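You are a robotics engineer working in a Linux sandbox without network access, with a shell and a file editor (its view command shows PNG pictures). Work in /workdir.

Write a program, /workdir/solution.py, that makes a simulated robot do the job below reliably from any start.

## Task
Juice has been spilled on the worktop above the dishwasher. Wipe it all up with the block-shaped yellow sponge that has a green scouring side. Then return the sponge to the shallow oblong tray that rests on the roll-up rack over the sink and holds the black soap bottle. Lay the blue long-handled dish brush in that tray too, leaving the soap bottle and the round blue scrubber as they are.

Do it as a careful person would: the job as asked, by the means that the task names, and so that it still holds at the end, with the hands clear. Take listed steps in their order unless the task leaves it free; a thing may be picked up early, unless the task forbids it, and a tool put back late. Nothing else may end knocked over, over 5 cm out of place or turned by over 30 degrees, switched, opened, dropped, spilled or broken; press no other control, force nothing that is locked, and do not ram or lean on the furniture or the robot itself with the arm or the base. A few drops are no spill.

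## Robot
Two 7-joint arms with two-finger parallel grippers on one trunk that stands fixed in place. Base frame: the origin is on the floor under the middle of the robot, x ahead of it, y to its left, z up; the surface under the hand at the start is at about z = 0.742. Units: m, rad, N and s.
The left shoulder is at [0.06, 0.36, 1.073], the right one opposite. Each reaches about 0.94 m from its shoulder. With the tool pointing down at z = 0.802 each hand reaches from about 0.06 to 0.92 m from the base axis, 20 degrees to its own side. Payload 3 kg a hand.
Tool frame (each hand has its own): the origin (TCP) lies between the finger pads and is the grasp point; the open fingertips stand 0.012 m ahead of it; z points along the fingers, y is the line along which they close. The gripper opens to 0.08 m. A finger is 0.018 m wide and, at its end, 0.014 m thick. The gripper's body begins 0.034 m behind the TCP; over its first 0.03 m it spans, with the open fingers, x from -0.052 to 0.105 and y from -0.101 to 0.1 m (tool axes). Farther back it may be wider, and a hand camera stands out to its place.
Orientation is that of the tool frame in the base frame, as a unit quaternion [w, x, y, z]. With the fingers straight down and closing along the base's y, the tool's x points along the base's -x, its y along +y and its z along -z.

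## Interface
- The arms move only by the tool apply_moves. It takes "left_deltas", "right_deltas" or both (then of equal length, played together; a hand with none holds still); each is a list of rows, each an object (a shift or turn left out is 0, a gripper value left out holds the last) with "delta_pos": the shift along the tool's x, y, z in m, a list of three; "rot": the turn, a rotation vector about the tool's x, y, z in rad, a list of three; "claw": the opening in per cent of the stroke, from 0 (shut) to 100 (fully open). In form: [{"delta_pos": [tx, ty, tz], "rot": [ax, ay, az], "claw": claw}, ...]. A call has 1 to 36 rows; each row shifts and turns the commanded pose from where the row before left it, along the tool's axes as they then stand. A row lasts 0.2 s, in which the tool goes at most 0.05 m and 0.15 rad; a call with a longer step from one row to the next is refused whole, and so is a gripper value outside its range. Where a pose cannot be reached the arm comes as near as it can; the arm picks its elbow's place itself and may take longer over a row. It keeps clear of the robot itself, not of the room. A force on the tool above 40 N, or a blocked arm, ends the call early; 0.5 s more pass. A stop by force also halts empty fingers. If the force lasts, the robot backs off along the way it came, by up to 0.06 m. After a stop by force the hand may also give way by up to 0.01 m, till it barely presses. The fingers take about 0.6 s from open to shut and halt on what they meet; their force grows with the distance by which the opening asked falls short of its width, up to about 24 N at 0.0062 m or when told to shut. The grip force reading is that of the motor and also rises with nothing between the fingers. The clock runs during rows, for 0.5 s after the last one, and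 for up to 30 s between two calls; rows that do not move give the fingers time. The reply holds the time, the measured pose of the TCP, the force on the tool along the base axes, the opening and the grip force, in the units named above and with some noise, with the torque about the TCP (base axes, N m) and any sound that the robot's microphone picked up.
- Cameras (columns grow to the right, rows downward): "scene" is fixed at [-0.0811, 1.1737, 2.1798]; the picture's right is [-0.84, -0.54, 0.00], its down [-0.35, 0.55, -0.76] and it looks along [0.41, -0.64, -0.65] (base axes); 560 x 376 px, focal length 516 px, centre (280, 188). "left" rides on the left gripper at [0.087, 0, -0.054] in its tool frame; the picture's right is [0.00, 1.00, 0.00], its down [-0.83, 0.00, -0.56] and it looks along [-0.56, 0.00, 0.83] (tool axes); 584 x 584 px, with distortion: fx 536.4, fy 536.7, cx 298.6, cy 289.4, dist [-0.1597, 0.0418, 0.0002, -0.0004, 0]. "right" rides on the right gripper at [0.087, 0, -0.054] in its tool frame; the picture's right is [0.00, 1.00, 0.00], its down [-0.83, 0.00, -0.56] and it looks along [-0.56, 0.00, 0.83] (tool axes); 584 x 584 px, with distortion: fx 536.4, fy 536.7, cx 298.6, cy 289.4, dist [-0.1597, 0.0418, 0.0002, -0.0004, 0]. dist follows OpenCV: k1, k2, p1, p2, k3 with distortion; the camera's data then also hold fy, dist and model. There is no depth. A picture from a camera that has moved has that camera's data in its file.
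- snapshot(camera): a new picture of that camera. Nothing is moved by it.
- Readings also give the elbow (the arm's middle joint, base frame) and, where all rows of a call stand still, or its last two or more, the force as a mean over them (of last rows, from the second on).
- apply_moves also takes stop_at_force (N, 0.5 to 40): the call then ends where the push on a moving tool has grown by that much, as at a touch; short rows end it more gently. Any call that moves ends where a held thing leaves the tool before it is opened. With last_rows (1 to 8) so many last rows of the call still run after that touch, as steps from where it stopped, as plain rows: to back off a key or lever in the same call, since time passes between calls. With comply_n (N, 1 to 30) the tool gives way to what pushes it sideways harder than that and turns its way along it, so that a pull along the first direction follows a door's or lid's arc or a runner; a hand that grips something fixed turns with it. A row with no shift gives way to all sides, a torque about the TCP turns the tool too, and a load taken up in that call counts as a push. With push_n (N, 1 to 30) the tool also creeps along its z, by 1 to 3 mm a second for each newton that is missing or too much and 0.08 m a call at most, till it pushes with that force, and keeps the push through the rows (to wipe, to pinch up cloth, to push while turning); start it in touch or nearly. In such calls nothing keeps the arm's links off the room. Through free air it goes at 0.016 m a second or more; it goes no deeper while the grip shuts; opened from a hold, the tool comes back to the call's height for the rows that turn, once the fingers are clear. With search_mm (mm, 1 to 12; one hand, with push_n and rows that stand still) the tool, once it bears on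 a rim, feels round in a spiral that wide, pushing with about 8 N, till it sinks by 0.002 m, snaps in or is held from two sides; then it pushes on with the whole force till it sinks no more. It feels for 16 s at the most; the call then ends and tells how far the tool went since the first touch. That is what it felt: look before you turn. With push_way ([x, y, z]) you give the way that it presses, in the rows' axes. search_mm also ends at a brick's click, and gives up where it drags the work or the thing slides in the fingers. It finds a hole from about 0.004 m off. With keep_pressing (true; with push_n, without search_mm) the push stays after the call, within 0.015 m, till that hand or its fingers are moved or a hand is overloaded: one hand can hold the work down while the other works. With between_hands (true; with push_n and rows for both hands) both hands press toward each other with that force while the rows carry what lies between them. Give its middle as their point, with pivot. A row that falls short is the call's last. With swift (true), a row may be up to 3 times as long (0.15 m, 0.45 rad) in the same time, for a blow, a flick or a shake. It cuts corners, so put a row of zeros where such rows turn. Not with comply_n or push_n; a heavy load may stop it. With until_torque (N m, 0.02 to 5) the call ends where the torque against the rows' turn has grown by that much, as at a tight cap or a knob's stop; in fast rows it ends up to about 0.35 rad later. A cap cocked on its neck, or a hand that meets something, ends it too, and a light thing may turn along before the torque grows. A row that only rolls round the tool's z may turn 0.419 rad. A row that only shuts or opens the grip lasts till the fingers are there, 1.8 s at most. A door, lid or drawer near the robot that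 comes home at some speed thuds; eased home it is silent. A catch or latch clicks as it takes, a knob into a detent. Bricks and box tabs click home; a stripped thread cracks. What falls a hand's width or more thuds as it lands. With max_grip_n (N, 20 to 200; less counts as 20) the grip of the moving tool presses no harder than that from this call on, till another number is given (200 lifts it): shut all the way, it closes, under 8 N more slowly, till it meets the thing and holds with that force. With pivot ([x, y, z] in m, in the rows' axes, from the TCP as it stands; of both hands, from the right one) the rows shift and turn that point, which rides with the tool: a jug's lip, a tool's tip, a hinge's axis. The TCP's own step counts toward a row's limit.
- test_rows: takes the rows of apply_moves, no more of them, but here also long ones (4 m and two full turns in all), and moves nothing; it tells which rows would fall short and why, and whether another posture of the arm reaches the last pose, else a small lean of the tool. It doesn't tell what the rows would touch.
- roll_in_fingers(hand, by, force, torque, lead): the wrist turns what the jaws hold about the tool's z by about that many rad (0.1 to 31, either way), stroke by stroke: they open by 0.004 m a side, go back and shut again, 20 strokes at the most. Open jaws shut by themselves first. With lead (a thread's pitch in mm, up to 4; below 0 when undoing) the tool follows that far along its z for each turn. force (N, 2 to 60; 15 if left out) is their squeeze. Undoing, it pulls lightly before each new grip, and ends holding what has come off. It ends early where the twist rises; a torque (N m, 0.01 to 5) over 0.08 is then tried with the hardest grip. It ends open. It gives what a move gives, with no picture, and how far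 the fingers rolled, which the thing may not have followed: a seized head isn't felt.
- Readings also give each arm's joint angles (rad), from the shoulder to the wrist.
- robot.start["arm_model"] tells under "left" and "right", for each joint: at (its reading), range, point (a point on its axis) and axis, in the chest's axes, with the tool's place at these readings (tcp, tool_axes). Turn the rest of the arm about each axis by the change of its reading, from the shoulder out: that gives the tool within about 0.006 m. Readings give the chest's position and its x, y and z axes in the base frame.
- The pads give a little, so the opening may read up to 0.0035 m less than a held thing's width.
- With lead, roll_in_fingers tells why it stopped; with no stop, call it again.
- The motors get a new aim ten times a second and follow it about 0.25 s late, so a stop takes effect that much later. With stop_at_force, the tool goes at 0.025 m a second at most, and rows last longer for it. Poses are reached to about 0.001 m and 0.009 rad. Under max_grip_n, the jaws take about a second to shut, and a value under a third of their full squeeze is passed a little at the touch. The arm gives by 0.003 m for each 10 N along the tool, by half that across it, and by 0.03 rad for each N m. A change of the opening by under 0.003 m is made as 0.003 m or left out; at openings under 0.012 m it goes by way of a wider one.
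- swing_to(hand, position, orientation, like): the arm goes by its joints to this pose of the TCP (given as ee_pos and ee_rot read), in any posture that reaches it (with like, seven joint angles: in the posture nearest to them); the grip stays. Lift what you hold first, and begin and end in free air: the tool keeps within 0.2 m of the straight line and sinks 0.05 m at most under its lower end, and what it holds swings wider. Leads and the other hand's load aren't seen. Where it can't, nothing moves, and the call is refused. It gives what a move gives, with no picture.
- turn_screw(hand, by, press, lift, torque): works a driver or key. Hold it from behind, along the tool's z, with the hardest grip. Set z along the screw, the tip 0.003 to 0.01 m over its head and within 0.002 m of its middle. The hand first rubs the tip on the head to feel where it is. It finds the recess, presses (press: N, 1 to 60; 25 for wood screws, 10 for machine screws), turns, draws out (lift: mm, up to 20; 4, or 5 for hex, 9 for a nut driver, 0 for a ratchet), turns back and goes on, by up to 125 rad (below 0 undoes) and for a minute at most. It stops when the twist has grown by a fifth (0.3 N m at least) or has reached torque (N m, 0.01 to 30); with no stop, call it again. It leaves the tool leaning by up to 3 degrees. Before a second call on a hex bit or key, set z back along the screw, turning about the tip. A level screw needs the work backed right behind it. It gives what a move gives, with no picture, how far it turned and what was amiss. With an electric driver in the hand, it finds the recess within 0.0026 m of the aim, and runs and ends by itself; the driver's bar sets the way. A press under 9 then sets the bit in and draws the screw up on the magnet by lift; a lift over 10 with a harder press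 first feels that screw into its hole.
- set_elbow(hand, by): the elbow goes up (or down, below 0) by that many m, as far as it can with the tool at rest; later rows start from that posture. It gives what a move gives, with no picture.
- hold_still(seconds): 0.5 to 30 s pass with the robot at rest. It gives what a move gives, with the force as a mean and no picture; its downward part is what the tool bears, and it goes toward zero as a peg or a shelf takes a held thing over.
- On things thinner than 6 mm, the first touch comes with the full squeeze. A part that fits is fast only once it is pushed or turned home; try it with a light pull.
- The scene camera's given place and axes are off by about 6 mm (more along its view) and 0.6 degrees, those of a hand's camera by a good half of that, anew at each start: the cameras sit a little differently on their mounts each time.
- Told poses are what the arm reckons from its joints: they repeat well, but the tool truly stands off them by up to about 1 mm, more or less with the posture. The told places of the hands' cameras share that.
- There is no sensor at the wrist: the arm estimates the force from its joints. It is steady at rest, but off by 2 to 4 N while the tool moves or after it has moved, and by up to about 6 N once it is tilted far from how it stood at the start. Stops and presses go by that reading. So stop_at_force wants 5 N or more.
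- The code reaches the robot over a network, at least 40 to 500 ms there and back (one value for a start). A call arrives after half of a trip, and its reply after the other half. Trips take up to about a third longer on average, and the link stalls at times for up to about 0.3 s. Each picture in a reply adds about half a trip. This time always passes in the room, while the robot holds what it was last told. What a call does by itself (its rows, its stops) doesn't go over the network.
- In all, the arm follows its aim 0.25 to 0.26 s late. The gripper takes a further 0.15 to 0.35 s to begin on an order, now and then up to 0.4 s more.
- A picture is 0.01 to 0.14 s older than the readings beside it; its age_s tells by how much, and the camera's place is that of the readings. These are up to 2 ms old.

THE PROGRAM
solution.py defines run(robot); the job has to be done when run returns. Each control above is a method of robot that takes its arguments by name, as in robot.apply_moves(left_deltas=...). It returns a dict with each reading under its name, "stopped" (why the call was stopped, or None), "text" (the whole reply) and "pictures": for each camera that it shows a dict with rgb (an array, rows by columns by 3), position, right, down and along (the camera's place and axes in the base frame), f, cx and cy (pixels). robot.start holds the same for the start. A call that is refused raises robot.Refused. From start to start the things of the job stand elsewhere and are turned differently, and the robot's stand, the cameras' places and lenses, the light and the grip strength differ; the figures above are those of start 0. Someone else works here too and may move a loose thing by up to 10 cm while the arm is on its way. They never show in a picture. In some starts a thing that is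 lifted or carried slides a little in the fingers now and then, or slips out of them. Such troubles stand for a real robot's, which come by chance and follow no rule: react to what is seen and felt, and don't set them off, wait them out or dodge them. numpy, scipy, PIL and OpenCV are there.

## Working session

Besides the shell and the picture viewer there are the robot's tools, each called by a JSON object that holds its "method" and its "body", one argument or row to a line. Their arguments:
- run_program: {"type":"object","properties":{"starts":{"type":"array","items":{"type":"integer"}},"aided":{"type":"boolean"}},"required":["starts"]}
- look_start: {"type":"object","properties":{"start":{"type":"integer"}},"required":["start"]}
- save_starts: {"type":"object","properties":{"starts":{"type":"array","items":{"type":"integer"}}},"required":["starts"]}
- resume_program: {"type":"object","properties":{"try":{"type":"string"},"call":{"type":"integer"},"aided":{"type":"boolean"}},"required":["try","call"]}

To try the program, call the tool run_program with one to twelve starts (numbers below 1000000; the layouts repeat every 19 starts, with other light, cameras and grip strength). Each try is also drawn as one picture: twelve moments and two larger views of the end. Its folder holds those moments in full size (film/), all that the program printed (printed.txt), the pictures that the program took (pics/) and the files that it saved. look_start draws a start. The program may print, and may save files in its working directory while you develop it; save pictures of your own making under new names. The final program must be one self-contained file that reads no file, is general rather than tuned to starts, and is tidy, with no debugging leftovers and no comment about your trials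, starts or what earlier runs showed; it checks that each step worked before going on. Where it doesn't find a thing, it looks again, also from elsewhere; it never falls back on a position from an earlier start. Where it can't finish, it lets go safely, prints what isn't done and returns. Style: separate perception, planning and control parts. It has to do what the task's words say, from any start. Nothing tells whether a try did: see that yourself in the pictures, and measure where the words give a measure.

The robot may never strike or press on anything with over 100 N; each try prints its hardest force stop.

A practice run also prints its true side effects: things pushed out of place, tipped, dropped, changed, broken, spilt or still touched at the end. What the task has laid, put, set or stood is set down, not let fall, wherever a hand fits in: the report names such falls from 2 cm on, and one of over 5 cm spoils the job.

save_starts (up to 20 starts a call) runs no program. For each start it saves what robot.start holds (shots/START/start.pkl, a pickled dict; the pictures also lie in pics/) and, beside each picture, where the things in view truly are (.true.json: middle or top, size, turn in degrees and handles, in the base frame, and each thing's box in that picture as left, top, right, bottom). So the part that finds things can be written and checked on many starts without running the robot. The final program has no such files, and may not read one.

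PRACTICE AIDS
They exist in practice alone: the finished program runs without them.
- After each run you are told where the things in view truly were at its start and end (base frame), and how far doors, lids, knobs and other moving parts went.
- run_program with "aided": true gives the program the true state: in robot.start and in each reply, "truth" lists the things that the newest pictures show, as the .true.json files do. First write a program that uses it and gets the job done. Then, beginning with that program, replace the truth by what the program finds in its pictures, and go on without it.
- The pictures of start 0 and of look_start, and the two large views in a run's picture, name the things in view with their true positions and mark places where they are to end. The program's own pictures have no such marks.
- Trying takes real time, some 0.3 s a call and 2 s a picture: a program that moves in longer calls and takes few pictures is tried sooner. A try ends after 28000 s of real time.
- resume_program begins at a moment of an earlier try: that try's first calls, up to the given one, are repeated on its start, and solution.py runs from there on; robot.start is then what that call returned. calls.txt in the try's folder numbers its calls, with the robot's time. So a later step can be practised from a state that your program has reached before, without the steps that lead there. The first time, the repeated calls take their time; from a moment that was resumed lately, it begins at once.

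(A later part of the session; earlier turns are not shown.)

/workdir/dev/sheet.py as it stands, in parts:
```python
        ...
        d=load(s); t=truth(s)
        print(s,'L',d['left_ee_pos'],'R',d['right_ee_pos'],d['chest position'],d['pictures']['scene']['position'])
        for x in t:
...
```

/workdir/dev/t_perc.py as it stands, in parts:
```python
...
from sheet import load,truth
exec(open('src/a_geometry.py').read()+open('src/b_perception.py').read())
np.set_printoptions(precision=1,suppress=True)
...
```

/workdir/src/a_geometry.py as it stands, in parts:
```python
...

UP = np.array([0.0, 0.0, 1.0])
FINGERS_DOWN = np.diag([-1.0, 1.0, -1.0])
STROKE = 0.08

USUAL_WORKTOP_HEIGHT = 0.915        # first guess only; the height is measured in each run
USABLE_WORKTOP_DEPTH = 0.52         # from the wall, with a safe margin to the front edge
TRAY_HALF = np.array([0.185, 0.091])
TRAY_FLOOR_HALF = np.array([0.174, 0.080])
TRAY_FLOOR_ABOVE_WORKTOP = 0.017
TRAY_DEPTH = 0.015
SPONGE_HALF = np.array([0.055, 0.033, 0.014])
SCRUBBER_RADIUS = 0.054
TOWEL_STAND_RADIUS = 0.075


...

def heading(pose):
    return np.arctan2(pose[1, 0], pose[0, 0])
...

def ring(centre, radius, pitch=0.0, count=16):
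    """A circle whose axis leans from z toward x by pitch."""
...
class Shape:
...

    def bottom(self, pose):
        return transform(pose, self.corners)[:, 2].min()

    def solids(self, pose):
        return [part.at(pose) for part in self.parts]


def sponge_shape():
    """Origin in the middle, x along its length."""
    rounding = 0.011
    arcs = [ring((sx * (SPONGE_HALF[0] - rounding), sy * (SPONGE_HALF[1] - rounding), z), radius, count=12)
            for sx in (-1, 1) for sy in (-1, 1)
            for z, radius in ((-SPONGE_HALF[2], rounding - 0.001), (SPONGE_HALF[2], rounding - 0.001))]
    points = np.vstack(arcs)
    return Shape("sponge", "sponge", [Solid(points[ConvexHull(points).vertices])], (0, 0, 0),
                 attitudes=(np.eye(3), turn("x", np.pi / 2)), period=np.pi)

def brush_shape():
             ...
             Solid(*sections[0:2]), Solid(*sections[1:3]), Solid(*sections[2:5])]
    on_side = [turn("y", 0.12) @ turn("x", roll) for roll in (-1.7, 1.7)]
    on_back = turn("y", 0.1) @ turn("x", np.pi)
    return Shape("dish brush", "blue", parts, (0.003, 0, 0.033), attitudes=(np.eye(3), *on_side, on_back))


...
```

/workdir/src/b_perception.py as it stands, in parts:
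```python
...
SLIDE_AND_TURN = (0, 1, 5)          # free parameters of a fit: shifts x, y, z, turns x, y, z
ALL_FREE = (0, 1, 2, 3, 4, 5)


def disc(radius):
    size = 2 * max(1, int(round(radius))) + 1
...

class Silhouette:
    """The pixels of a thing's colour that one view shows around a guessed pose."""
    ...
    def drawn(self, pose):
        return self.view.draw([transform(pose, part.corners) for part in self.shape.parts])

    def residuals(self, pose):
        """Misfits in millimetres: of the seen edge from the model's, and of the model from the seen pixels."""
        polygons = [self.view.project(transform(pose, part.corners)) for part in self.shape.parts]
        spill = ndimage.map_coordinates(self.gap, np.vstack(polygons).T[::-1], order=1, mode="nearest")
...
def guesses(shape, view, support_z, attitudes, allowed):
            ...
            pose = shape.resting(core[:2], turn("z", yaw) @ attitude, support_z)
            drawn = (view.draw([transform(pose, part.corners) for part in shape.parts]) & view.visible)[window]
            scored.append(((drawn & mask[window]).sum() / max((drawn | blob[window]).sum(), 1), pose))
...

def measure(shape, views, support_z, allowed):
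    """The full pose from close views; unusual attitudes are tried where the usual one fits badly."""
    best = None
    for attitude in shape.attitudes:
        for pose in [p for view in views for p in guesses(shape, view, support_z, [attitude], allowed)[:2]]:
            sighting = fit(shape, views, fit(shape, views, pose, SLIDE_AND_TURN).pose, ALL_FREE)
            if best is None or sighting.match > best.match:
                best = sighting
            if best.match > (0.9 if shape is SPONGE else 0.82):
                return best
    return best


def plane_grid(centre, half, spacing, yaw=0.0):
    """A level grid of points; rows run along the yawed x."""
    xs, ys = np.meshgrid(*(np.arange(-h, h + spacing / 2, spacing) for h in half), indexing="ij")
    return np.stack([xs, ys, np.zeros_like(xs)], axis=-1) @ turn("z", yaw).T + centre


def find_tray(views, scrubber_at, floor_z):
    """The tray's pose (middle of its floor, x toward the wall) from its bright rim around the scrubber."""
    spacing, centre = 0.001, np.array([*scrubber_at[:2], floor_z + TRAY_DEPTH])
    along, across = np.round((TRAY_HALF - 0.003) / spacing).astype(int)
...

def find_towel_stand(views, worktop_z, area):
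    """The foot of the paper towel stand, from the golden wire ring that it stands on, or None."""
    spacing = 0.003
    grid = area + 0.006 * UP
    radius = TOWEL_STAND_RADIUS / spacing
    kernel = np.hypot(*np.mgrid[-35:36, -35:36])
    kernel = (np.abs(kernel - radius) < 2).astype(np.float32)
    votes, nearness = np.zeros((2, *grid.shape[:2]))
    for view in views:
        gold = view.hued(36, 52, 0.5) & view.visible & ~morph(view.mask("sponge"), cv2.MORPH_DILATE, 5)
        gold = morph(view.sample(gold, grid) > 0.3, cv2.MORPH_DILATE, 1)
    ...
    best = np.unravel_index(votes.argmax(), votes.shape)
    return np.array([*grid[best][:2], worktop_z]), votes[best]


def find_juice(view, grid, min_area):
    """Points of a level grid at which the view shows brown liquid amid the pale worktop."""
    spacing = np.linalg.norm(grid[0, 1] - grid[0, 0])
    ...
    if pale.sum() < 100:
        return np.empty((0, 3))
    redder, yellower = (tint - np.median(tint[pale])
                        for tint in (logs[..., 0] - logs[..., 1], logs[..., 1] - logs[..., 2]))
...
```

View /workdir/out/m.png

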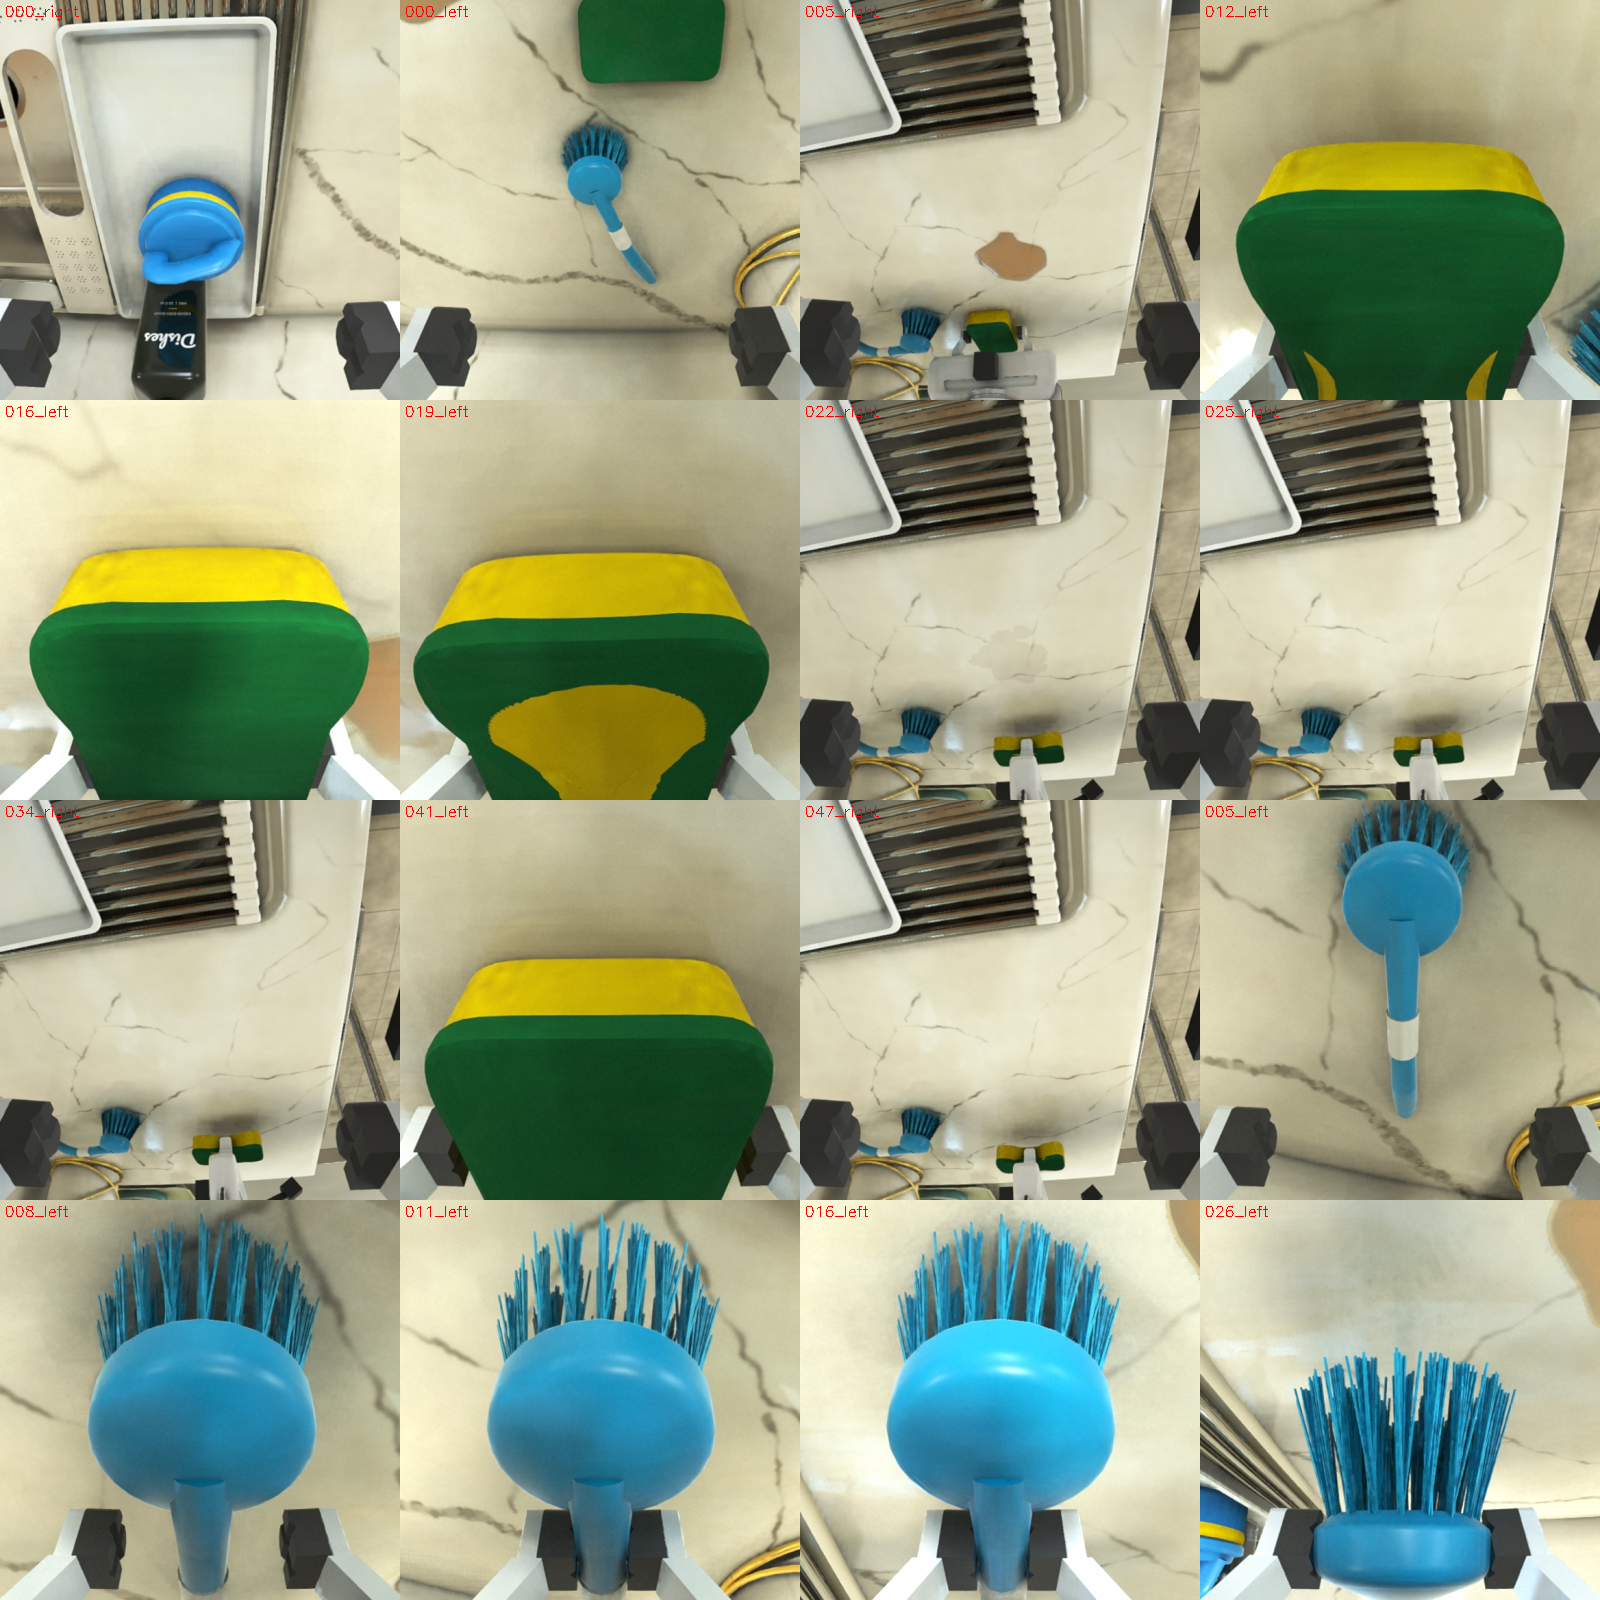

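```bash
cd /workdir && python3 - <<'E'
import re
s=open('src/a_geometry.py').read()
s=s.replace('''UP = np.array([0.0, 0.0, 1.0])
FINGERS_DOWN = np.diag([-1.0, 1.0, -1.0])
STROKE = 0.08
''','''UP = np.array([0.0, 0.0, 1.0])
AHEAD = np.array([1.0, 0.0, 0.0])

HANDS = ("left", "right")
FINGERS_DOWN = np.diag([-1.0, 1.0, -1.0])
STROKE = 0.08
CAMERA_AT = np.array([0.087, 0.0, -0.054])      # in the tool frame
CAMERA_ALONG = np.array([-0.56, 0.0, 0.83])
''')
s=s.replace('''USABLE_WORKTOP_DEPTH = 0.52         # from the wall, with a safe margin to the front edge
''','''USABLE_WORKTOP_DEPTH = 0.53         # from the wall, with a safe margin to the front edge
RACK_ABOVE_WORKTOP = 0.014
''')
s=s.replace('''SCRUBBER_RADIUS = 0.054
''','''SCRUBBER_RADIUS = 0.054
BOTTLE_RADIUS, BOTTLE_HEIGHT = 0.045, 0.24
''').replace('TOWEL_STAND_RADIUS = 0.075','TOWEL_STAND_RADIUS, TOWEL_STAND_HEIGHT = 0.075, 0.32')
s=s.replace('''    arcs = [ring((sx * (SPONGE_HALF[0] - rounding), sy * (SPONGE_HALF[1] - rounding), z), radius, count=12)
            for sx in (-1, 1) for sy in (-1, 1)
            for z, radius in ((-SPONGE_HALF[2], rounding - 0.001), (SPONGE_HALF[2], rounding - 0.001))]
    points = np.vstack(arcs)
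''','''    centres = np.array(list(itertools.product((-1, 1), repeat=3))) * (SPONGE_HALF - [rounding, rounding, 0])
    points = np.vstack([ring(centre, rounding - 0.001, count=12) for centre in centres])
''')
s=s.replace('''attitudes=(np.eye(3), turn("x", np.pi / 2)), period=np.pi)''','''attitudes=[turn("x", roll) for roll in (0.0, np.pi / 2, -np.pi / 2)], period=np.pi)''')
s=s.replace('''    on_side = [turn("y", 0.12) @ turn("x", roll) for roll in (-1.7, 1.7)]
    on_back = turn("y", 0.1) @ turn("x", np.pi)
    return Shape("dish brush", "blue", parts, (0.003, 0, 0.033), attitudes=(np.eye(3), *on_side, on_back))
''','''    toppled = [turn("y", pitch) @ turn("x", side * roll) for roll, pitch in ((1.9, 0.17), (2.7, 0.1))
               for side in (-1, 1)]
    return Shape("dish brush", "blue", parts, (0.003, 0, 0.033), attitudes=[np.eye(3), *toppled])
''')
s=s.replace('''    def bottom(self, pose):
''','''    def attitude(self, pose):
        """The attitude of rest that is nearest to the pose."""
        return max(self.attitudes, key=lambda attitude: attitude[2] @ pose[2, :3])

    def bottom(self, pose):
''')
s=s.replace('''def heading(pose):''','''def backed_off(pose, distance):
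    """A tool pose, or each of a stack, drawn back along its fingers."""
    return pose @ make_pose(-distance * UP)


def hand_rotation(yaw, lean=0.0, roll=0.0):
    """Fingers down, the camera looking toward the yaw; a positive lean points the fingers that way too."""
    return turn("z", yaw) @ turn("x", roll) @ turn("y", -lean) @ FINGERS_DOWN


def tool_pose(reading, hand):
    w, x, y, z = reading[f"{hand}_ee_rot"]
    return make_pose(reading[f"{hand}_ee_pos"], Rotation.from_quat([x, y, z, w]).as_matrix())


def heading(pose):''')
s=s.replace('''def ring(centre,''','''def distance_between(pose, other):
    return np.linalg.norm(pose[:3, 3] - other[:3, 3])


def ring(centre,''')
s=s.replace('''    def solids(self, pose):
        return [part.at(pose) for part in self.parts]
''','''    def solids(self, pose):
        return [part.at(pose) for part in self.parts]

    def outlines(self, pose):
        return [transform(pose, part.corners) for part in self.parts]

    def displacement(self, pose, other):
        """How far the point that moves most lies apart in two poses."""
        return np.linalg.norm(transform(pose, self.corners) - transform(other, self.corners), axis=1).max()
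''')
open('src/a_geometry.py','w').write(s.rstrip()+'\n\n\n')

p=open('src/b_perception.py').read()
p=p.replace('''self.view.draw([transform(pose, part.corners) for part in self.shape.parts])''','''self.view.draw(self.shape.outlines(pose))''')
p=p.replace('''[self.view.project(transform(pose, part.corners)) for part in self.shape.parts]''','''[self.view.project(corners) for corners in self.shape.outlines(pose)]''')
p=p.replace('''(view.draw([transform(pose, part.corners) for part in shape.parts]) & view.visible)''','''(view.draw(shape.outlines(pose)) & view.visible)''')
p=p.replace('''ALL_FREE = (0, 1, 2, 3, 4, 5)
''','''BETWEEN_PADS = (0, 2, 4)
ALL_FREE = (0, 1, 2, 3, 4, 5)
''')
p=p.replace('''class Silhouette:''','''def mount_error(view, tool):
    """How far, in the tool frame, a hand's camera sits off its told place, from how it shows the open pads."""
    pad = np.array([(0.009, 0.0493, 0.0098), (0.009, 0.04, 0.0098), (0.009, 0.0493, -0.0039),
                    (0.009, 0.0405, -0.0141), (-0.0077, 0.04, 0.0123), (-0.0077, 0.04, -0.0059)])
    pads = [pad, pad * [1, -1, 1]]
    drawn = view.draw([transform(tool, corners) for corners in pads]) & view.visible
    near = morph(drawn, cv2.MORPH_DILATE, 35) & view.visible
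    dark = morph(view.value < 1.5 * np.median(view.value[drawn]) + 0.04, cv2.MORPH_OPEN, 5) & near
    edge = dark & ~morph(dark, cv2.MORPH_ERODE, 1) & morph(near, cv2.MORPH_ERODE, 2)
    pixels = np.argwhere(edge)[::8, ::-1].astype(float)
    if len(pixels) < 20:
        return np.zeros(3)

    def misfit(shift):
        return outline_distance([view.project(transform(tool, corners + shift)) for corners in pads], pixels) + 0.5

    shift = np.zeros(3)
    for tolerance in (6.0, 2.0):
        shift = least_squares(misfit, shift, loss="cauchy", f_scale=tolerance, x_scale=1e-3).x
    return -shift


class HandCamera:
    """Turns a hand's pictures into views, with the fingers left out and the mount's error corrected."""

    def __init__(self, hand):
        self.hand = hand
        self.errors = []

    def view(self, reading):
        view, tool = View(reading["pictures"][self.hand]), tool_pose(reading, self.hand)
        opening = reading[f"{self.hand}_gripper_width"]
        if opening > STROKE - 0.001 and len(self.errors) < 5:
            self.errors.append(mount_error(view, tool))
        if self.errors:
            view.origin += tool[:3, :3] @ np.median(self.errors, axis=0)
        view.hide([transform(tool, finger.corners) for finger in finger_solids(opening, 0.003)], 3)
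        return view


class Silhouette:''')
p=p.replace('''    votes, nearness = np.zeros((2, *grid.shape[:2]))
''','''    votes = np.zeros(grid.shape[:2])
''').replace('view.hued(36, 52, 0.5)','view.hued(37, 52, 0.5)').replace('''    return np.array([*grid[best][:2], worktop_z]), votes[best]
''','''    return np.array([*grid[best][:2], worktop_z]) if votes[best] > 0.3 else None
''').replace('''    spacing = 0.003
    grid = area + 0.006 * UP
''','''    spacing = 0.003
    grid = plane_grid(area[0] + 0.006 * UP, area[1], spacing)
''').replace('def find_towel_stand(views, worktop_z, area):','def find_towel_stand(views, area):').replace("np.array([*grid[best][:2], worktop_z]) if","grid[best] - 0.006 * UP if")
p=p.replace('def find_juice(view, grid, min_area):','def brown_patches(view, grid, min_area):').replace('''"""Points of a level grid at which the view shows brown liquid amid the pale worktop."""''','''"""Where on a level grid the view shows brown liquid amid the pale worktop."""''').replace('''        return np.empty((0, 3))
    redder''','''        return np.zeros_like(seen)
    redder''').replace('''    return grid[found]
''','''    return found


def find_juice(views, area, min_area):
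    """Points of an area (middle, half sizes) that show juice, and that no view shows far from any juice."""
    grid = plane_grid(*area, 0.002)
    patches = [brown_patches(view, grid, min_area) for view in views]
    juice = np.any(patches, axis=0)
    for view, patch in zip(views, patches):
        pale = view.sees(grid) & (view.sample(view.saturation, grid) < 0.3) & (view.sample(view.value, grid) > 0.3)
        juice &= morph(patch, cv2.MORPH_DILATE, 8) | ~morph(pale, cv2.MORPH_ERODE, 3)
    return grid[juice]


@dataclass
class Kitchen:
    """What is known of the scene. The worktop lies left of the tray, whose far end is at the wall."""
    worktop_z: float = USUAL_WORKTOP_HEIGHT
    tray: np.ndarray = None
    scrubber: np.ndarray = None
    bottle: np.ndarray = None
    towel_stand: np.ndarray = None
    juice: np.ndarray = field(default_factory=lambda: np.empty((0, 3)))
    things: dict = field(default_factory=dict)      # the poses of the sponge and the brush

    @property
    def floor_z(self):
        return self.worktop_z + TRAY_FLOOR_ABOVE_WORKTOP

    @property
    def wall_x(self):
        return self.tray[0, 3] + TRAY_HALF[0]

    @property
    def front_x(self):
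        return self.wall_x - USABLE_WORKTOP_DEPTH

    @property
    def sink_y(self):
        return self.tray[1, 3] + TRAY_HALF[1] + 0.04

    def worktop_area(self):
        """Middle and half sizes of the worktop beside the sink."""
        half = np.array([USABLE_WORKTOP_DEPTH / 2, 0.35])
        return np.array([self.front_x + half[0], self.sink_y + half[1], self.worktop_z]), half

    def within_bounds(self, point):
        return self.front_x - 0.1 < point[0] < self.wall_x + 0.05 and -0.4 < point[1] - self.sink_y < 0.75

    def tray_overhang(self, points):
        """How far points stand out over the tray's outline; negative inside it."""
        return (np.abs(transform(np.linalg.inv(self.tray), points)[..., :2]) - TRAY_HALF).max()

    def support_z(self, point):
        if self.tray_overhang(point) < 0:
            return self.floor_z
        return self.worktop_z + (RACK_ABOVE_WORKTOP if point[1] < self.sink_y - 0.015 else 0.0)

    def in_tray(self, shape):
        pose = self.things[shape]
        return (self.tray_overhang(transform(pose, shape.corners)) < 0.002
                and shape.bottom(pose) < self.floor_z + 0.7 * TRAY_DEPTH)

    def tray_contents(self):
        if self.bottle is None:
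            bottle = box((0.06, TRAY_HALF[0]), (-TRAY_HALF[1], TRAY_HALF[1]), (0, BOTTLE_HEIGHT)).at(self.tray)
        else:
            bottle = cylinder(self.bottle, BOTTLE_RADIUS, BOTTLE_HEIGHT)
        return [bottle, *SCRUBBER.solids(self.scrubber)]

    def fixtures(self):
        """All that stays as it is, the worktop first."""
        z = self.worktop_z
        worktop = box((0.2, 1.6), (-1.5, 1.5), (z - 0.3, z))
        if self.tray is None:
            return [worktop]
        wall_x, sink_y = self.wall_x, self.sink_y
        wall = box((wall_x, wall_x + 0.3), (-1.5, 1.5), (z, z + 1))
        rack = box((self.front_x, wall_x), (sink_y - 0.8, sink_y), (z - 0.1, z + RACK_ABOVE_WORKTOP))
        tap = box((wall_x - 0.24, wall_x), (sink_y - 0.8, sink_y - 0.39), (z, z + 0.6))
        (long, wide), (inner_long, inner_wide) = TRAY_HALF, TRAY_HALF - 0.007
        rim = [box(xs, ys, (-0.003, TRAY_DEPTH)).at(self.tray) for side in (-1, 1)
               for xs, ys in (((side * inner_long, side * long), (-wide, wide)),
                              ((-long, long), (side * inner_wide, side * wide)))]
        if self.towel_stand is None:
            towels = box((wall_x - 0.17, wall_x), (sink_y + 0.5, sink_y + 0.8), (z, z + TOWEL_STAND_HEIGHT))
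        else:
            towels = cylinder(self.towel_stand, TOWEL_STAND_RADIUS + 0.012, TOWEL_STAND_HEIGHT)
        return [worktop, wall, rack, tap, towels, *rim, *self.tray_contents()]

    def loose_solids(self, but=None):
        return [solid for shape, pose in self.things.items() if shape is not but for solid in shape.solids(pose)]

    def obstacles(self, but=None):
        return self.fixtures() + self.loose_solids(but)
''')
old=p[p.index('def measure(shape'):p.index('def plane_grid')]
p=p.replace(old,'''def measure(shape, views, support_z, allowed):
    """The full pose from close views, or None; unusual attitudes are tried where the usual one fits badly."""
    best = None
    for attitude in shape.attitudes:
        for pose in [p for view in views for p in guesses(shape, view, support_z, [attitude], allowed)[:2]]:
            sighting = fit(shape, views, fit(shape, views, pose, SLIDE_AND_TURN).pose, ALL_FREE)
            if best is None or sighting.match > best.match:
                best = sighting
            if best.match > CLEAR_MATCH[shape]:
                return best
    return best


def settle(shape, views, sighting, support_z):
    """The sighting laid flat on its support, unless the views speak against that."""
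    rotation = turn("z", heading(sighting.pose)) @ shape.attitudes[0]
    core = transform(sighting.pose, shape.core)
    flat = fit(shape, views, shape.resting(core[:2], rotation, support_z), SLIDE_AND_TURN)
    return flat if shape.displacement(flat.pose, sighting.pose) < 0.012 or flat.match > sighting.match - 0.03 else sighting


''')
p=p.replace('''ALL_FREE = (0, 1, 2, 3, 4, 5)
''','''ALL_FREE = (0, 1, 2, 3, 4, 5)
CLEAR_MATCH = {SPONGE: 0.9, BRUSH: 0.8, SCRUBBER: 0.85}
FAIR_MATCH = {SPONGE: 0.75, BRUSH: 0.6, SCRUBBER: 0.7}
''')
open('src/b_perception.py','w').write(p.rstrip()+'\n\n\n')
E
cat > src/c_planning.py <<'E'
# ======================================================================================
# Planning
# ======================================================================================

HOVER = 0.09                # the hand looks at a thing from this far back before it takes it
RELEASE_OPENING = 0.074
TURN_PER_METRE = 3.0        # a turn by this angle takes as long as a shift by a metre
RELAY_COST = 1.5            # costs have no unit; 1 is about one thing done at the edge of what is safe


def shortfall(value, least, plenty):
    """A cost that grows from 0 at plenty to 1 at least, and is infinite below that."""
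    return np.where(value < least, np.inf, np.clip((plenty - value) / (plenty - least), 0, 1) ** 2)


def gaps(poses, points, solids, limit):
    """For each pose and solid, the least distance of the carried points from it, up to the limit."""
    placed = transform(poses, points)
    low, high = placed.min(1), placed.max(1)
    result = np.full((len(poses), len(solids)), limit)
    for column, solid in enumerate(solids):
        rows = np.flatnonzero(((low < solid.high + limit) & (high > solid.low - limit)).all(1))
        near = placed[rows]
        i, j = np.nonzero(((near > solid.low - limit) & (near < solid.high + limit)).all(2))
        np.minimum.at(result[:, column], rows[i], solid.distance(near[i, j]))
    return result


def least_gap(poses, points, solids, limit):
    return gaps(poses, points, solids, limit).min(1, initial=limit)


def crowding(tools, opening, solids):
    """The cost of bringing the hand into each of these poses among the solids."""
    gap = np.minimum(*(least_gap(backed_off(tools, back), hand_skin(opening), solids, 0.012) for back in (0, HOVER)))
    return shortfall(gap, 0.003, 0.012)


class Reach:
    """Where one arm can hold its hand, and the way that it takes between poses."""

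    def __init__(self, start, hand):
        model = start["arm_model"][hand]
        joints, tool_axes = np.array(model["point"]), np.array(model["tool_axes"])
        self.shoulder = start["chest position"] + joints[0] @ np.array(start["chest axes"])
        self.span = np.linalg.norm(joints[3] - joints[1]) + np.linalg.norm(joints[4] - joints[3])
        to_wrist = tool_axes @ (joints[5] - model["tcp"])
        self.wrist_back, self.wrist_out = -to_wrist[2], np.hypot(*to_wrist[:2])
        twists = -np.sign(tool_axes[2] @ model["axis"][6]) * np.array(model["range"][6])
        self.mid_twist, self.max_twist = twists.mean(), np.ptp(twists) / 2
        outward = np.sign(self.shoulder[1])
        self.parking = make_pose(self.shoulder + [0.36, 0.08 * outward, 0.12], FINGERS_DOWN)

    def azimuth(self, point):
        return np.arctan2(point[1] - self.shoulder[1], point[0] - self.shoulder[0])

    def posture(self, tools):
        """The length that the arm has to spare, and the twist of its last joint."""
        to_shoulder = np.einsum("...i,...ij->...j", self.shoulder - tools[..., :3, 3], tools[..., :3, :3])
        x, y, z = np.moveaxis(to_shoulder, -1, 0)
        slack = self.span - np.hypot(np.hypot(x, y) - self.wrist_out, z + self.wrist_back)
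        return slack, wrapped(np.arctan2(y, x), self.mid_twist)

    def strain(self, tools):
        """The cost of holding the hand in each of these poses."""
        slack, twist = self.posture(tools)
        spare_twist = self.max_twist - np.abs(twist - self.mid_twist)
        return shortfall(slack, 0.012, 0.05) + shortfall(spare_twist, 0.2, 0.6) + 0.1 * np.abs(twist)

    def work_strain(self, tools):
        """The same for poses that the hand has to enter and leave."""
        return np.maximum(self.strain(tools), self.strain(backed_off(tools, HOVER)))

    def passable(self, tools):
        slack, twist = self.posture(tools)
        return slack.min() > 0.005 and np.abs(twist - self.mid_twist).max() < self.max_twist - 0.08

    def coordinates(self, tool):
        """Position, tilt and yaw, the yaw counted the way round that the wrist can turn."""
        w, x, y, z = np.roll(Rotation.from_matrix(tool[:3, :3] @ FINGERS_DOWN).as_quat(), 1)
        yaw = wrapped(2 * np.arctan2(z, w), self.azimuth(tool[:3, 3]) + self.posture(tool)[1])
        tilt = Rotation.from_matrix(turn("z", -yaw) @ tool[:3, :3] @ FINGERS_DOWN).as_rotvec()
        return np.array([*tool[:3, 3], *tilt, yaw])

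    def sweep(self, waypoints, step):
        """Poses at most a step apart along the waypoints; each inner waypoint comes twice."""
        keys = [self.coordinates(waypoint) for waypoint in waypoints]
        samples = []
        for start, end in zip(keys, keys[1:]):
            change = end - start
            length = max(np.linalg.norm(change[:3]), np.linalg.norm(change[3:]) / TURN_PER_METRE)
            samples.extend(np.linspace(start, end, int(length / step) + 2))
        samples = np.array(samples)
        poses = np.tile(np.eye(4), (len(samples), 1, 1))
        rotations = Rotation.from_rotvec(samples[:, 6:] * UP) * Rotation.from_rotvec(samples[:, 3:6])
        poses[:, :3, :3], poses[:, :3, 3] = rotations.as_matrix() @ FINGERS_DOWN, samples[:, :3]
        return poses


@dataclass
class Grasp:
    pose: np.ndarray        # of the tool, in the thing's frame
    closure: float          # the opening to ask for
    cost: float


def sponge_grasps(attitude):
    """Across its width, squeezed just enough to wipe with it."""
    _, half_width, top = (SPONGE.corners @ attitude.T).max(0)
    for (depth, depth_cost), along, yaw, lean, roll in itertools.product(
            ((0.007, 0.0), (0.003, 0.3)), (0.0, -0.015, 0.015), (0.0, np.pi), np.arange(-2, 3) * 0.15, (0.0, -0.1, 0.1)):
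        pose = make_pose(rotation=attitude.T) @ make_pose((along, 0, top - depth), hand_rotation(yaw, lean, roll))
        yield Grasp(pose, 1.3 * half_width, depth_cost + 40 * abs(along) + 1.5 * abs(lean) + 8 * abs(roll))


def brush_grasps(attitude):
    """By the round handle, best at its neck, or else by the head."""
    sites = [((0.045, 0, 0.052), 0.0, 0.45), ((0.07, 0, 0.05), 0.4, 0.45), ((0.1, 0, 0.043), 1.2, 0.45)]
    if attitude[2, 2] > 0.9:
        sites.append(((0.004, 0, 0.047), 1.0, 0.15))
    for (point, cost, max_roll), (yaw, yaw_cost), lean, roll in itertools.product(
            sites, ((0.0, 0.0), (np.pi, 0.3)), np.arange(-6, 7) * 0.15, np.arange(-3, 4) * 0.15):
        if abs(roll) < max_roll + 0.01:
            pose = make_pose(point, attitude.T @ hand_rotation(yaw, lean, roll))
            yield Grasp(pose, 0.0, cost + yaw_cost + 1.5 * abs(lean) + 2.0 * abs(roll))


def grasps_for(shape, attitude):
    """The grasps at which the hand's body stays off the thing itself."""
    grasps = list((sponge_grasps if shape is SPONGE else brush_grasps)(attitude))
    from_thing = np.linalg.inv([grasp.pose for grasp in grasps])
    room = least_gap(from_thing, shape.skin, HAND_BODY, 0.01)
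    return [grasp for grasp, gap in zip(grasps, room) if gap > 0.004]


@dataclass
class Places:
    """Poses in which a thing might be set down, and what speaks against each."""
    poses: np.ndarray
    costs: np.ndarray

    def cheapest(self, count):
        order = np.argsort(self.costs)[:count]
        order = order[np.isfinite(self.costs[order])]
        return Places(self.poses[order], self.costs[order])


@dataclass
class Plan:
    shape: Shape
    hand: str
    grasp: Grasp
    goal: np.ndarray
    cost: float
    strokes: list = field(default_factory=list)     # poses of the sponge to wipe through on the way


def resting_poses(shape, attitude, cores, yaws, support_z):
    """The shape at rest over each of these points in each of these yaws."""
    poses = np.repeat([shape.resting(np.zeros(2), turn("z", yaw) @ attitude, support_z) for yaw in yaws], len(cores), 0)
    poses[:, :2, 3] += np.tile(cores, (len(yaws), 1))
    return poses


class Planner:
    """Chooses viewpoints, grasps, places and routes from what is known of the kitchen."""

    def __init__(self, kitchen, reaches):
        self.kitchen, self.reaches = kitchen, reaches

    # ---- routes and viewpoints

    def obstacles(self, hand, but=None):
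        """What the hand has to avoid, with the other hand parked."""
        parked = [solid.at(reach.parking) for other, reach in self.reaches.items() if other != hand for solid in HAND_BODY]
        return self.kitchen.obstacles(but) + parked

    def first_clear(self, hand, routes, skins, solids, margin):
        """The first route that comes no nearer to anything than the margin, or than its own ends are."""
        reach = self.reaches[hand]
        for route in routes:
            poses = reach.sweep(route, 0.015)
            if reach.passable(poses) and all(
                    (gap >= np.minimum(gap[0], gap[-1]) - 0.002).all()
                    for gap in (gaps(poses, skin, solids, margin) for skin in skins)):
                return route
        return None

    @staticmethod
    def detours(start, goal, rises, pulls):
        """Routes that rise, draw back toward the robot, cross over, and do the reverse."""
        for start_rise, goal_rise in rises:
            for start_pull, goal_pull in sorted(itertools.product(pulls, pulls), key=sum):
                up, over = shifted(start, start_rise * UP), shifted(goal, goal_rise * UP)
                route = [start, up, shifted(up, -start_pull * AHEAD), shifted(over, -goal_pull * AHEAD), over, goal]
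                yield [start] + [b for a, b in zip(route, route[1:]) if not np.allclose(a, b)]

    def free_route(self, hand, start, goal):
        """Waypoints for the empty hand, or None."""
        top = max(start[2, 3], goal[2, 3])
        rises = [(0.0, 0.0)] + [(top + extra - start[2, 3], top + extra - goal[2, 3]) for extra in (0.0, 0.06, 0.15)]
        routes = (route if len(route) > 1 else [start, goal] for route in self.detours(start, goal, rises, (0.0, 0.08, 0.18)))
        return self.first_clear(hand, routes, [hand_skin(STROKE)], self.obstacles(hand), 0.03)

    def carry_route(self, hand, shape, hold, start, goal):
        """Waypoints that keep a held thing low and over the worktop, or None; hold is its pose in the tool frame."""
        bottoms = np.array([shape.bottom(tool @ hold) for tool in (start, goal)])
        levels = self.kitchen.worktop_z + np.array([0.03, 0.047, 0.06, 0.08, 0.135])
        rises = [level - bottoms for level in levels if level > bottoms[1] + 0.014]
        core = transform(hold, shape.core)
        front = min(self.kitchen.front_x, transform(start, core)[0], transform(goal, core)[0]) - 0.001
        routes = (route for route in self.detours(start, goal, rises, (0.0, 0.06, 0.12, 0.18))
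                  if transform(np.array(route), core)[:, 0].min() > front)
        skins = [transform(hold, shape.skin), hand_skin(RELEASE_OPENING)]
        return self.first_clear(hand, routes, skins, self.obstacles(hand, but=shape), 0.014)

    def viewpoints(self, hand, target, distance):
        """Up to two poses in which the hand's camera looks at the target from different sides."""
        reach, solids, poses = self.reaches[hand], self.obstacles(hand), []
        for side in (-1, 1):
            for farther, lean, spread in itertools.product((0.0, 0.06, 0.12), (0.0, -0.25, 0.2, 0.4), (0.4, 0.2)):
                rotation = hand_rotation(reach.azimuth(target) + side * spread, lean)
                pose = make_pose(target - rotation @ (CAMERA_AT + (distance + farther) * CAMERA_ALONG), rotation)
                if (pose[0, 3] > 0.32 and reach.strain(pose) < 0.3
                        and least_gap(pose[None], hand_skin(STROKE), solids, 0.05)[0] >= 0.04):
                    poses.append(pose)
                    break
        return poses

    # ---- places

    def tray_places(self, shape, attitude, solids, corner_liking=0.0):
        """Places on the tray's floor, by the room that they leave all round."""
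        cores = plane_grid(np.zeros(3), TRAY_FLOOR_HALF - 0.02, 0.004).reshape(-1, 3)[:, :2]
        skews = (0.0,) if shape is SPONGE else np.arange(-6, 7) * 0.04
        ways = np.arange(4) * np.pi / 2 if shape is SPONGE else (0.0, np.pi)
        poses = resting_poses(shape, attitude, cores, [way + skew for way in ways for skew in skews], 0.0)
        outline = shape.corners[ConvexHull((shape.corners @ attitude.T)[:, :2]).vertices]
        room = (TRAY_FLOOR_HALF - np.abs(transform(poses, outline)[..., :2])).min((1, 2))
        poses, room = poses[room > 0.001], room[room > 0.001]
        from_corner = (TRAY_FLOOR_HALF - np.abs(transform(poses, shape.core)[:, :2])).sum(1)
        poses = self.kitchen.tray @ poses
        room = np.minimum(room, least_gap(poses, shape.skin[::2], solids, 0.016))
        return Places(poses, 2 * shortfall(room, 0.001, 0.016) + corner_liking * from_corner).cheapest(300)

    def final_places(self, shape, attitude):
        """Places in the tray; the sponge leaves room for a brush that is still to come."""
        kitchen = self.kitchen
        solids = kitchen.tray_contents() + kitchen.loose_solids(but=shape)
        if shape is SPONGE and not kitchen.in_tray(BRUSH):
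            kept = self.tray_places(BRUSH, BRUSH.attitudes[0], kitchen.tray_contents(), corner_liking=60.0)
            solids += [solid for pose in kept.poses[:1] for solid in BRUSH.solids(pose)]
        return self.tray_places(shape, attitude, solids)

    def worktop_places(self, shape, attitude, juice_room):
        """Places on the open worktop, away from where juice was seen."""
        kitchen = self.kitchen
        cores = plane_grid(*kitchen.worktop_area(), 0.03).reshape(-1, 3)[:, :2]
        poses = resting_poses(shape, attitude, cores, np.arange(12) * np.pi / 6, kitchen.worktop_z)
        poses = poses[transform(poses, shape.corners)[..., 0].min(1) > kitchen.front_x]
        skin = shape.skin[::4]
        costs = (shortfall(least_gap(poses, skin, kitchen.fixtures()[1:], 0.05), 0.02, 0.05)
                 + 2 * shortfall(least_gap(poses, skin, kitchen.loose_solids(but=shape), 0.11), 0.04, 0.11))
        if len(kitchen.juice):
            wet = Solid(*(kitchen.juice[::3] + offset for offset in ((0.002, 0, -0.1), (0, 0.002, 0.1), (0, 0, 0.1), (0, 0, -0.1))))
            costs += shortfall(least_gap(poses, skin, [wet], juice_room + 0.03), juice_room, juice_room + 0.03)
        return Places(poses, costs).cheapest(len(poses))

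    # ---- picking and placing

    def pick_costs(self, shape, grasps):
        """The cost of each grasp of the thing as it lies, a row for each hand."""
        tools = self.kitchen.things[shape] @ np.array([grasp.pose for grasp in grasps])
        costs = np.array([grasp.cost for grasp in grasps]) + crowding(tools, STROKE, self.kitchen.obstacles(but=shape))
        return np.array([costs + self.reaches[hand].work_strain(tools) for hand in HANDS])

    def pairings(self, shape, grasps, pick_costs, places):
        """Plans that pair a hand and a grasp with a place, roughly the cheapest first; routes are not checked."""
        usable = np.flatnonzero(np.isfinite(pick_costs).any(0))
        tools = places.poses[:, None] @ np.array([grasp.pose for grasp in grasps])[usable]
        costs = np.array([picks[usable] + places.costs[:, None] + self.reaches[hand].work_strain(tools)
                          for hand, picks in zip(HANDS, pick_costs)])
        order = np.argsort(costs, axis=None)[:min(np.isfinite(costs).sum(), 6000)]
        solids = self.kitchen.obstacles(but=shape)
        for first in range(0, len(order), 600):
            hands, spots, holds = np.unravel_index(order[first:first + 600], costs.shape)
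            totals = costs[hands, spots, holds] + crowding(tools[spots, holds], RELEASE_OPENING, solids)
            for i in np.argsort(totals)[:np.isfinite(totals).sum()]:
                yield Plan(shape, HANDS[hands[i]], grasps[usable[holds[i]]], places.poses[spots[i]], totals[i])

    def first_routable(self, plans, start):
        """The first plan by which its thing can be carried from the start, or None."""
        tried = []
        for plan in plans:
            key = plan.hand, id(plan.grasp)
            if tried.count(key) < 2:
                tried.append(key)
                hold = np.linalg.inv(plan.grasp.pose)
                if self.carry_route(plan.hand, plan.shape, hold, start @ plan.grasp.pose, plan.goal @ plan.grasp.pose):
                    return plan
            if len(tried) > 30:
                break
        return None

    def relay_places(self, shape, attitude, grasps, final_places, origin, juice_room):
        """Places on the worktop, by the way there and by how well a hand gets the thing from them into the tray."""
        places = self.worktop_places(shape, attitude, juice_room)
        free_picks = np.tile([grasp.cost for grasp in grasps], (len(HANDS), 1))
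        onward = np.full(len(places.costs), 10.0)
        finishes = {}
        for plan in itertools.islice(self.pairings(shape, grasps, free_picks, final_places), 600):
            finishes.setdefault((plan.hand, id(plan.grasp)), plan)
        for plan in finishes.values():
            strain = self.reaches[plan.hand].work_strain(places.poses @ plan.grasp.pose)
            onward = np.minimum(onward, plan.cost + strain + 1.5 * self.travel(places.poses, plan.goal))
        return Places(places.poses, places.costs + onward + self.travel(places.poses, origin)).cheapest(400)

    @staticmethod
    def travel(poses, other):
        """A small cost for the way from each pose to another."""
        turned = np.arccos(np.clip(poses[:, :3, 0] @ other[:3, 0], -1, 1))
        return np.linalg.norm(poses[:, :3, 3] - other[:3, 3], axis=1) + 0.05 * turned

    def choices(self, shape):
        pose = self.kitchen.things[shape]
        attitude = shape.attitude(pose)
        grasps = grasps_for(shape, attitude)
        return pose, attitude, grasps, self.pick_costs(shape, grasps)

    def toward_tray(self, shape):
        """The next move of a thing: into the tray, or to where a hand can take it there; None if there is none."""
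        pose, attitude, grasps, picks = self.choices(shape)
        finals = self.final_places(shape, attitude)
        direct = self.first_routable(self.pairings(shape, grasps, picks, finals), pose)
        relays = self.relay_places(shape, attitude, grasps, finals, pose, 0.015)
        relays.costs += RELAY_COST
        bound = direct.cost if direct else np.inf
        cheaper = itertools.takewhile(lambda plan: plan.cost < bound, self.pairings(shape, grasps, picks, relays))
        return self.first_routable(cheaper, pose) or direct

    def out_of_the_way(self, shape):
        """A move of a thing to well away from the juice and the other thing, or None."""
        pose, attitude, grasps, picks = self.choices(shape)
        places = self.relay_places(shape, attitude, grasps, self.final_places(shape, attitude), pose, 0.1)
        return self.first_routable(self.pairings(shape, grasps, picks, places), pose)

    def nearest_rest(self, hand, shape, hold, tool):
        """A route on which a held thing gets to the open worktop, or None."""
        places = self.worktop_places(shape, shape.attitude(tool @ hold), 0.015)
        tools = places.poses @ np.linalg.inv(hold)
        places.costs += self.reaches[hand].work_strain(tools) + 10 * self.travel(places.poses, tool @ hold)
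        routes = (self.carry_route(hand, shape, hold, tool, pose @ np.linalg.inv(hold)) for pose in places.cheapest(8).poses)
        return next(filter(None, routes), None)

    # ---- wiping

    def strokes(self, juice, attitude, yaw, sense):
        """Poses of the sponge that sweep it broadside over all the juice, lane by lane and along the middle."""
        overlap, overshoot = 0.025, 0.04
        local = juice[:, :2] @ turn("z", yaw)[:2, :2]
        (left, near), (right, far) = local.min(0), local.max(0)
        middle, spread = (left + right) / 2, max((right - left) / 2 + overlap - SPONGE_HALF[0], 0.008)
        lanes = [*np.linspace(middle - spread, middle + spread, int(2 * spread / 0.05) + 2), middle]
        ends = (near - overshoot, far + overshoot)[::sense]
        return [SPONGE.resting(turn("z", yaw)[:2, :2] @ (lane, end), turn("z", yaw) @ attitude, self.kitchen.worktop_z)
                for lane in lanes for end in ends]

    def wiping(self, juice):
        """A plan to take the sponge, wipe over the juice and set the sponge down beside it, or None."""
        kitchen = self.kitchen
        pose, attitude, grasps, picks = self.choices(SPONGE)
        solids = kitchen.obstacles(but=SPONGE)[1:]
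        options = []
        for index in np.argsort(picks, axis=None)[:12]:
            row, column = np.unravel_index(index, picks.shape)
            if picks[row, column] > 1.5:
                break
            reach, grasp = self.reaches[HANDS[row]], grasps[column]
            skin = np.vstack([hand_skin(RELEASE_OPENING), transform(np.linalg.inv(grasp.pose), SPONGE.skin)])
            for yaw in np.arange(12) * np.pi / 6:
                strokes = self.strokes(juice, attitude, yaw, 1)
                tools = reach.sweep([stroke @ grasp.pose for stroke in strokes], 0.04)
                to_edge = transform(np.array(strokes), SPONGE.corners)[..., 0].min() - kitchen.front_x
                cost = (picks[row, column] + reach.strain(tools).max() + shortfall(to_edge, -0.04, 0.01)
                        + 2 * shortfall(least_gap(tools, skin, solids, 0.04).min(), 0.008, 0.04))
                options.append((cost, row, column, yaw))
        finals = self.final_places(SPONGE, attitude)
        for cost, row, column, yaw in sorted(option for option in options if np.isfinite(option[0]))[:8]:
            strokes = min((self.strokes(juice, attitude, yaw, sense) for sense in (1, -1)),
                          key=lambda strokes: distance_between(strokes[0], pose))
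            only = np.full(picks.shape, np.inf)
            only[row, column] = cost
            rests = self.relay_places(SPONGE, attitude, grasps, finals, strokes[-1], 0.015)
            plan = self.first_routable(self.pairings(SPONGE, grasps, only, rests), strokes[-1])
            if plan and self.first_routable([Plan(SPONGE, plan.hand, plan.grasp, strokes[0], cost)], pose):
                plan.strokes = strokes
                return plan
        return None


E
cat > dev/t_plan.py <<'E'
import sys,time; sys.path.insert(0,'dev')
from sheet import load,truth
exec(open('src/a_geometry.py').read()+open('src/b_perception.py').read()+open('src/c_planning.py').read())
np.set_printoptions(precision=3,suppress=True)
def world(s):
    d=load(s); t={x['name']:x for x in truth(s)}
    sp=np.array(t['sponge']['centre']); off=sp-[0.58,0.35,0.929]
    br=t['dish brush']; ya=np.radians(br['yaw'])+np.pi; head=np.array(br['centre'])-0.082*np.array([np.cos(ya),np.sin(ya),0])
    k=Kitchen(); k.tray=make_pose(off+[0.757,-0.153,0.932],turn('z',0.03)); k.scrubber=make_pose(off+[0.778,-0.138,0.932],turn('z',np.radians(-78)))
    k.bottle=off+[0.892,-0.16,0.932]; k.towel_stand=off+[0.866,0.562,0.915]
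    g=plane_grid(off+[0.524,0.165,0.915],(0.044,0.054),0.002).reshape(-1,3); k.juice=g[(((g-off-[0.524,0.165,0.915])[:,:2]/[0.044,0.054])**2).sum(1)<1]
    k.things={SPONGE:make_pose(sp,turn('z',np.radians(92))),BRUSH:BRUSH.resting(head[:2],turn('z',ya),0.915)}
    return k,Planner(k,{h:Reach(d,h) for h in HANDS}),off
def desc(P,k,p):
    if p is None: return 'NONE'
    G=p.grasp.pose; st=k.things[p.shape] if not p.strokes else p.strokes[-1]
    r=P.carry_route(p.hand,p.shape,np.linalg.inv(G),st@G,p.goal@G)
    c=P.reaches[p.hand].coordinates(k.things[p.shape]@G)
    intray=k.tray_overhang(p.goal[:3,3])<0
    g=transform(np.linalg.inv(k.tray),p.goal[:3,3])[:2] if intray else p.goal[:2,3]
    return '%s %s site %s tilt %s yaw %.1f -> %s %s %.0f cost %.1f lvl %.3f n%d'%(p.shape.name[:6],p.hand[0],G[[0,2],3],c[3:5].round(2),c[6],'TRAY' if intray else 'top',g,np.degrees(heading(p.goal)),p.cost,p.shape.bottom(r[1]@np.linalg.inv(G))-0.915,len(r))
def simulate(k,P,verbose=True):
    out=[]; t0=time.time()
    p=P.wiping(k.juice)
    if p is None:
        p=P.out_of_the_way(BRUSH); out.append('aside '+desc(P,k,p))
        if p is None: return False,out
        k.things[BRUSH]=p.goal; p=P.wiping(k.juice)
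    out.append('wipe '+desc(P,k,p)+(' wyaw %.0f n%d'%(np.degrees(heading(p.strokes[0])),len(p.strokes)) if p else '')+' %.1fs'%(time.time()-t0))
    if p is None: return False,out
    k.things[SPONGE]=p.goal
    for sh in (SPONGE,BRUSH):
        for i in range(4):
            t0=time.time(); p=P.toward_tray(sh); out.append(desc(P,k,p)+' %.1fs'%(time.time()-t0))
            if p is None: return False,out
            k.things[sh]=p.goal
            if k.in_tray(sh): break
        else: return False,out
    return True,out
if __name__=='__main__':
    for s in map(int,sys.argv[1:]):
        k,P,off=world(s); ok,out=simulate(k,P); print(s,ok); print('\n'.join('   '+o for o in out))
E
time python3 dev/t_plan.py 0 2 6 11
```

```text
0 True
   wipe sponge l site [0.    0.011] tilt [ 0.   -0.15] yaw -1.5 -> top [0.652 0.068] 180 cost 2.2 lvl 0.030 n4 wyaw 180 n6 3.2s
   sponge r site [0.    0.007] tilt [0. 0.] yaw 3.1 -> TRAY [-0.11   0.024] 2 cost 0.9 lvl 0.047 n5 2.3s
   dish b l site [0.045 0.052] tilt [-0.   -0.45] yaw 0.4 -> TRAY [-0.137 -0.044] -5 cost 1.7 lvl 0.060 n5 2.3s
2 True
   wipe sponge l site [0.    0.011] tilt [0. 0.] yaw -1.5 -> top [0.602 0.118] 180 cost 2.6 lvl 0.030 n4 wyaw 180 n6 2.6s
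   sponge r site [0.    0.007] tilt [0. 0.] yaw 3.1 -> TRAY [-0.11   0.024] 2 cost 0.9 lvl 0.047 n5 2.4s
   dish b l site [0.045 0.052] tilt [ 0.  -0.3] yaw 1.6 -> TRAY [-0.105 -0.044] -5 cost 1.5 lvl 0.060 n5 3.0s
6 True
   wipe sponge l site [0.    0.007] tilt [0. 0.] yaw -1.5 -> top [0.622 0.068] 150 cost 2.3 lvl 0.030 n4 wyaw 180 n6 2.9s
   sponge r site [0.    0.007] tilt [-0.   -0.15] yaw 2.6 -> TRAY [-0.11   0.024] 2 cost 1.1 lvl 0.047 n4 2.4s
   dish b l site [0.004 0.047] tilt [-0.  -0.6] yaw -0.1 -> top [0.619 0.068] 0 cost 5.4 lvl 0.030 n4 2.2s
   dish b r site [0.045 0.052] tilt [0.3 0. ] yaw 0.0 -> TRAY [-0.137 -0.044] -5 cost 1.8 lvl 0.060 n5 3.1s
11 True
   wipe sponge l site [0.    0.007] tilt [0. 0.] yaw -1.5 -> top [0.622 0.068] 150 cost 2.3 lvl 0.030 n4 wyaw 180 n6 2.7s
   sponge r site [0.    0.007] tilt [-0.   -0.15] yaw 2.6 -> TRAY [-0.11   0.024] 2 cost 1.1 lvl 0.047 n4 2.0s
   dish b l site [0.07 0.05] tilt [ 0.   -0.45] yaw -0.8 -> top [0.592 0.065] 90 cost 5.5 lvl 0.030 n4 2.1s
   dish b r site [0.07 0.05] tilt [ 0.15 -0.15] yaw 1.6 -> TRAY [-0.137 -0.044] -5 cost 1.9 lvl 0.060 n5 2.7s
real	0m36.700s
user	0m40.024s
sys	0m6.767s
```

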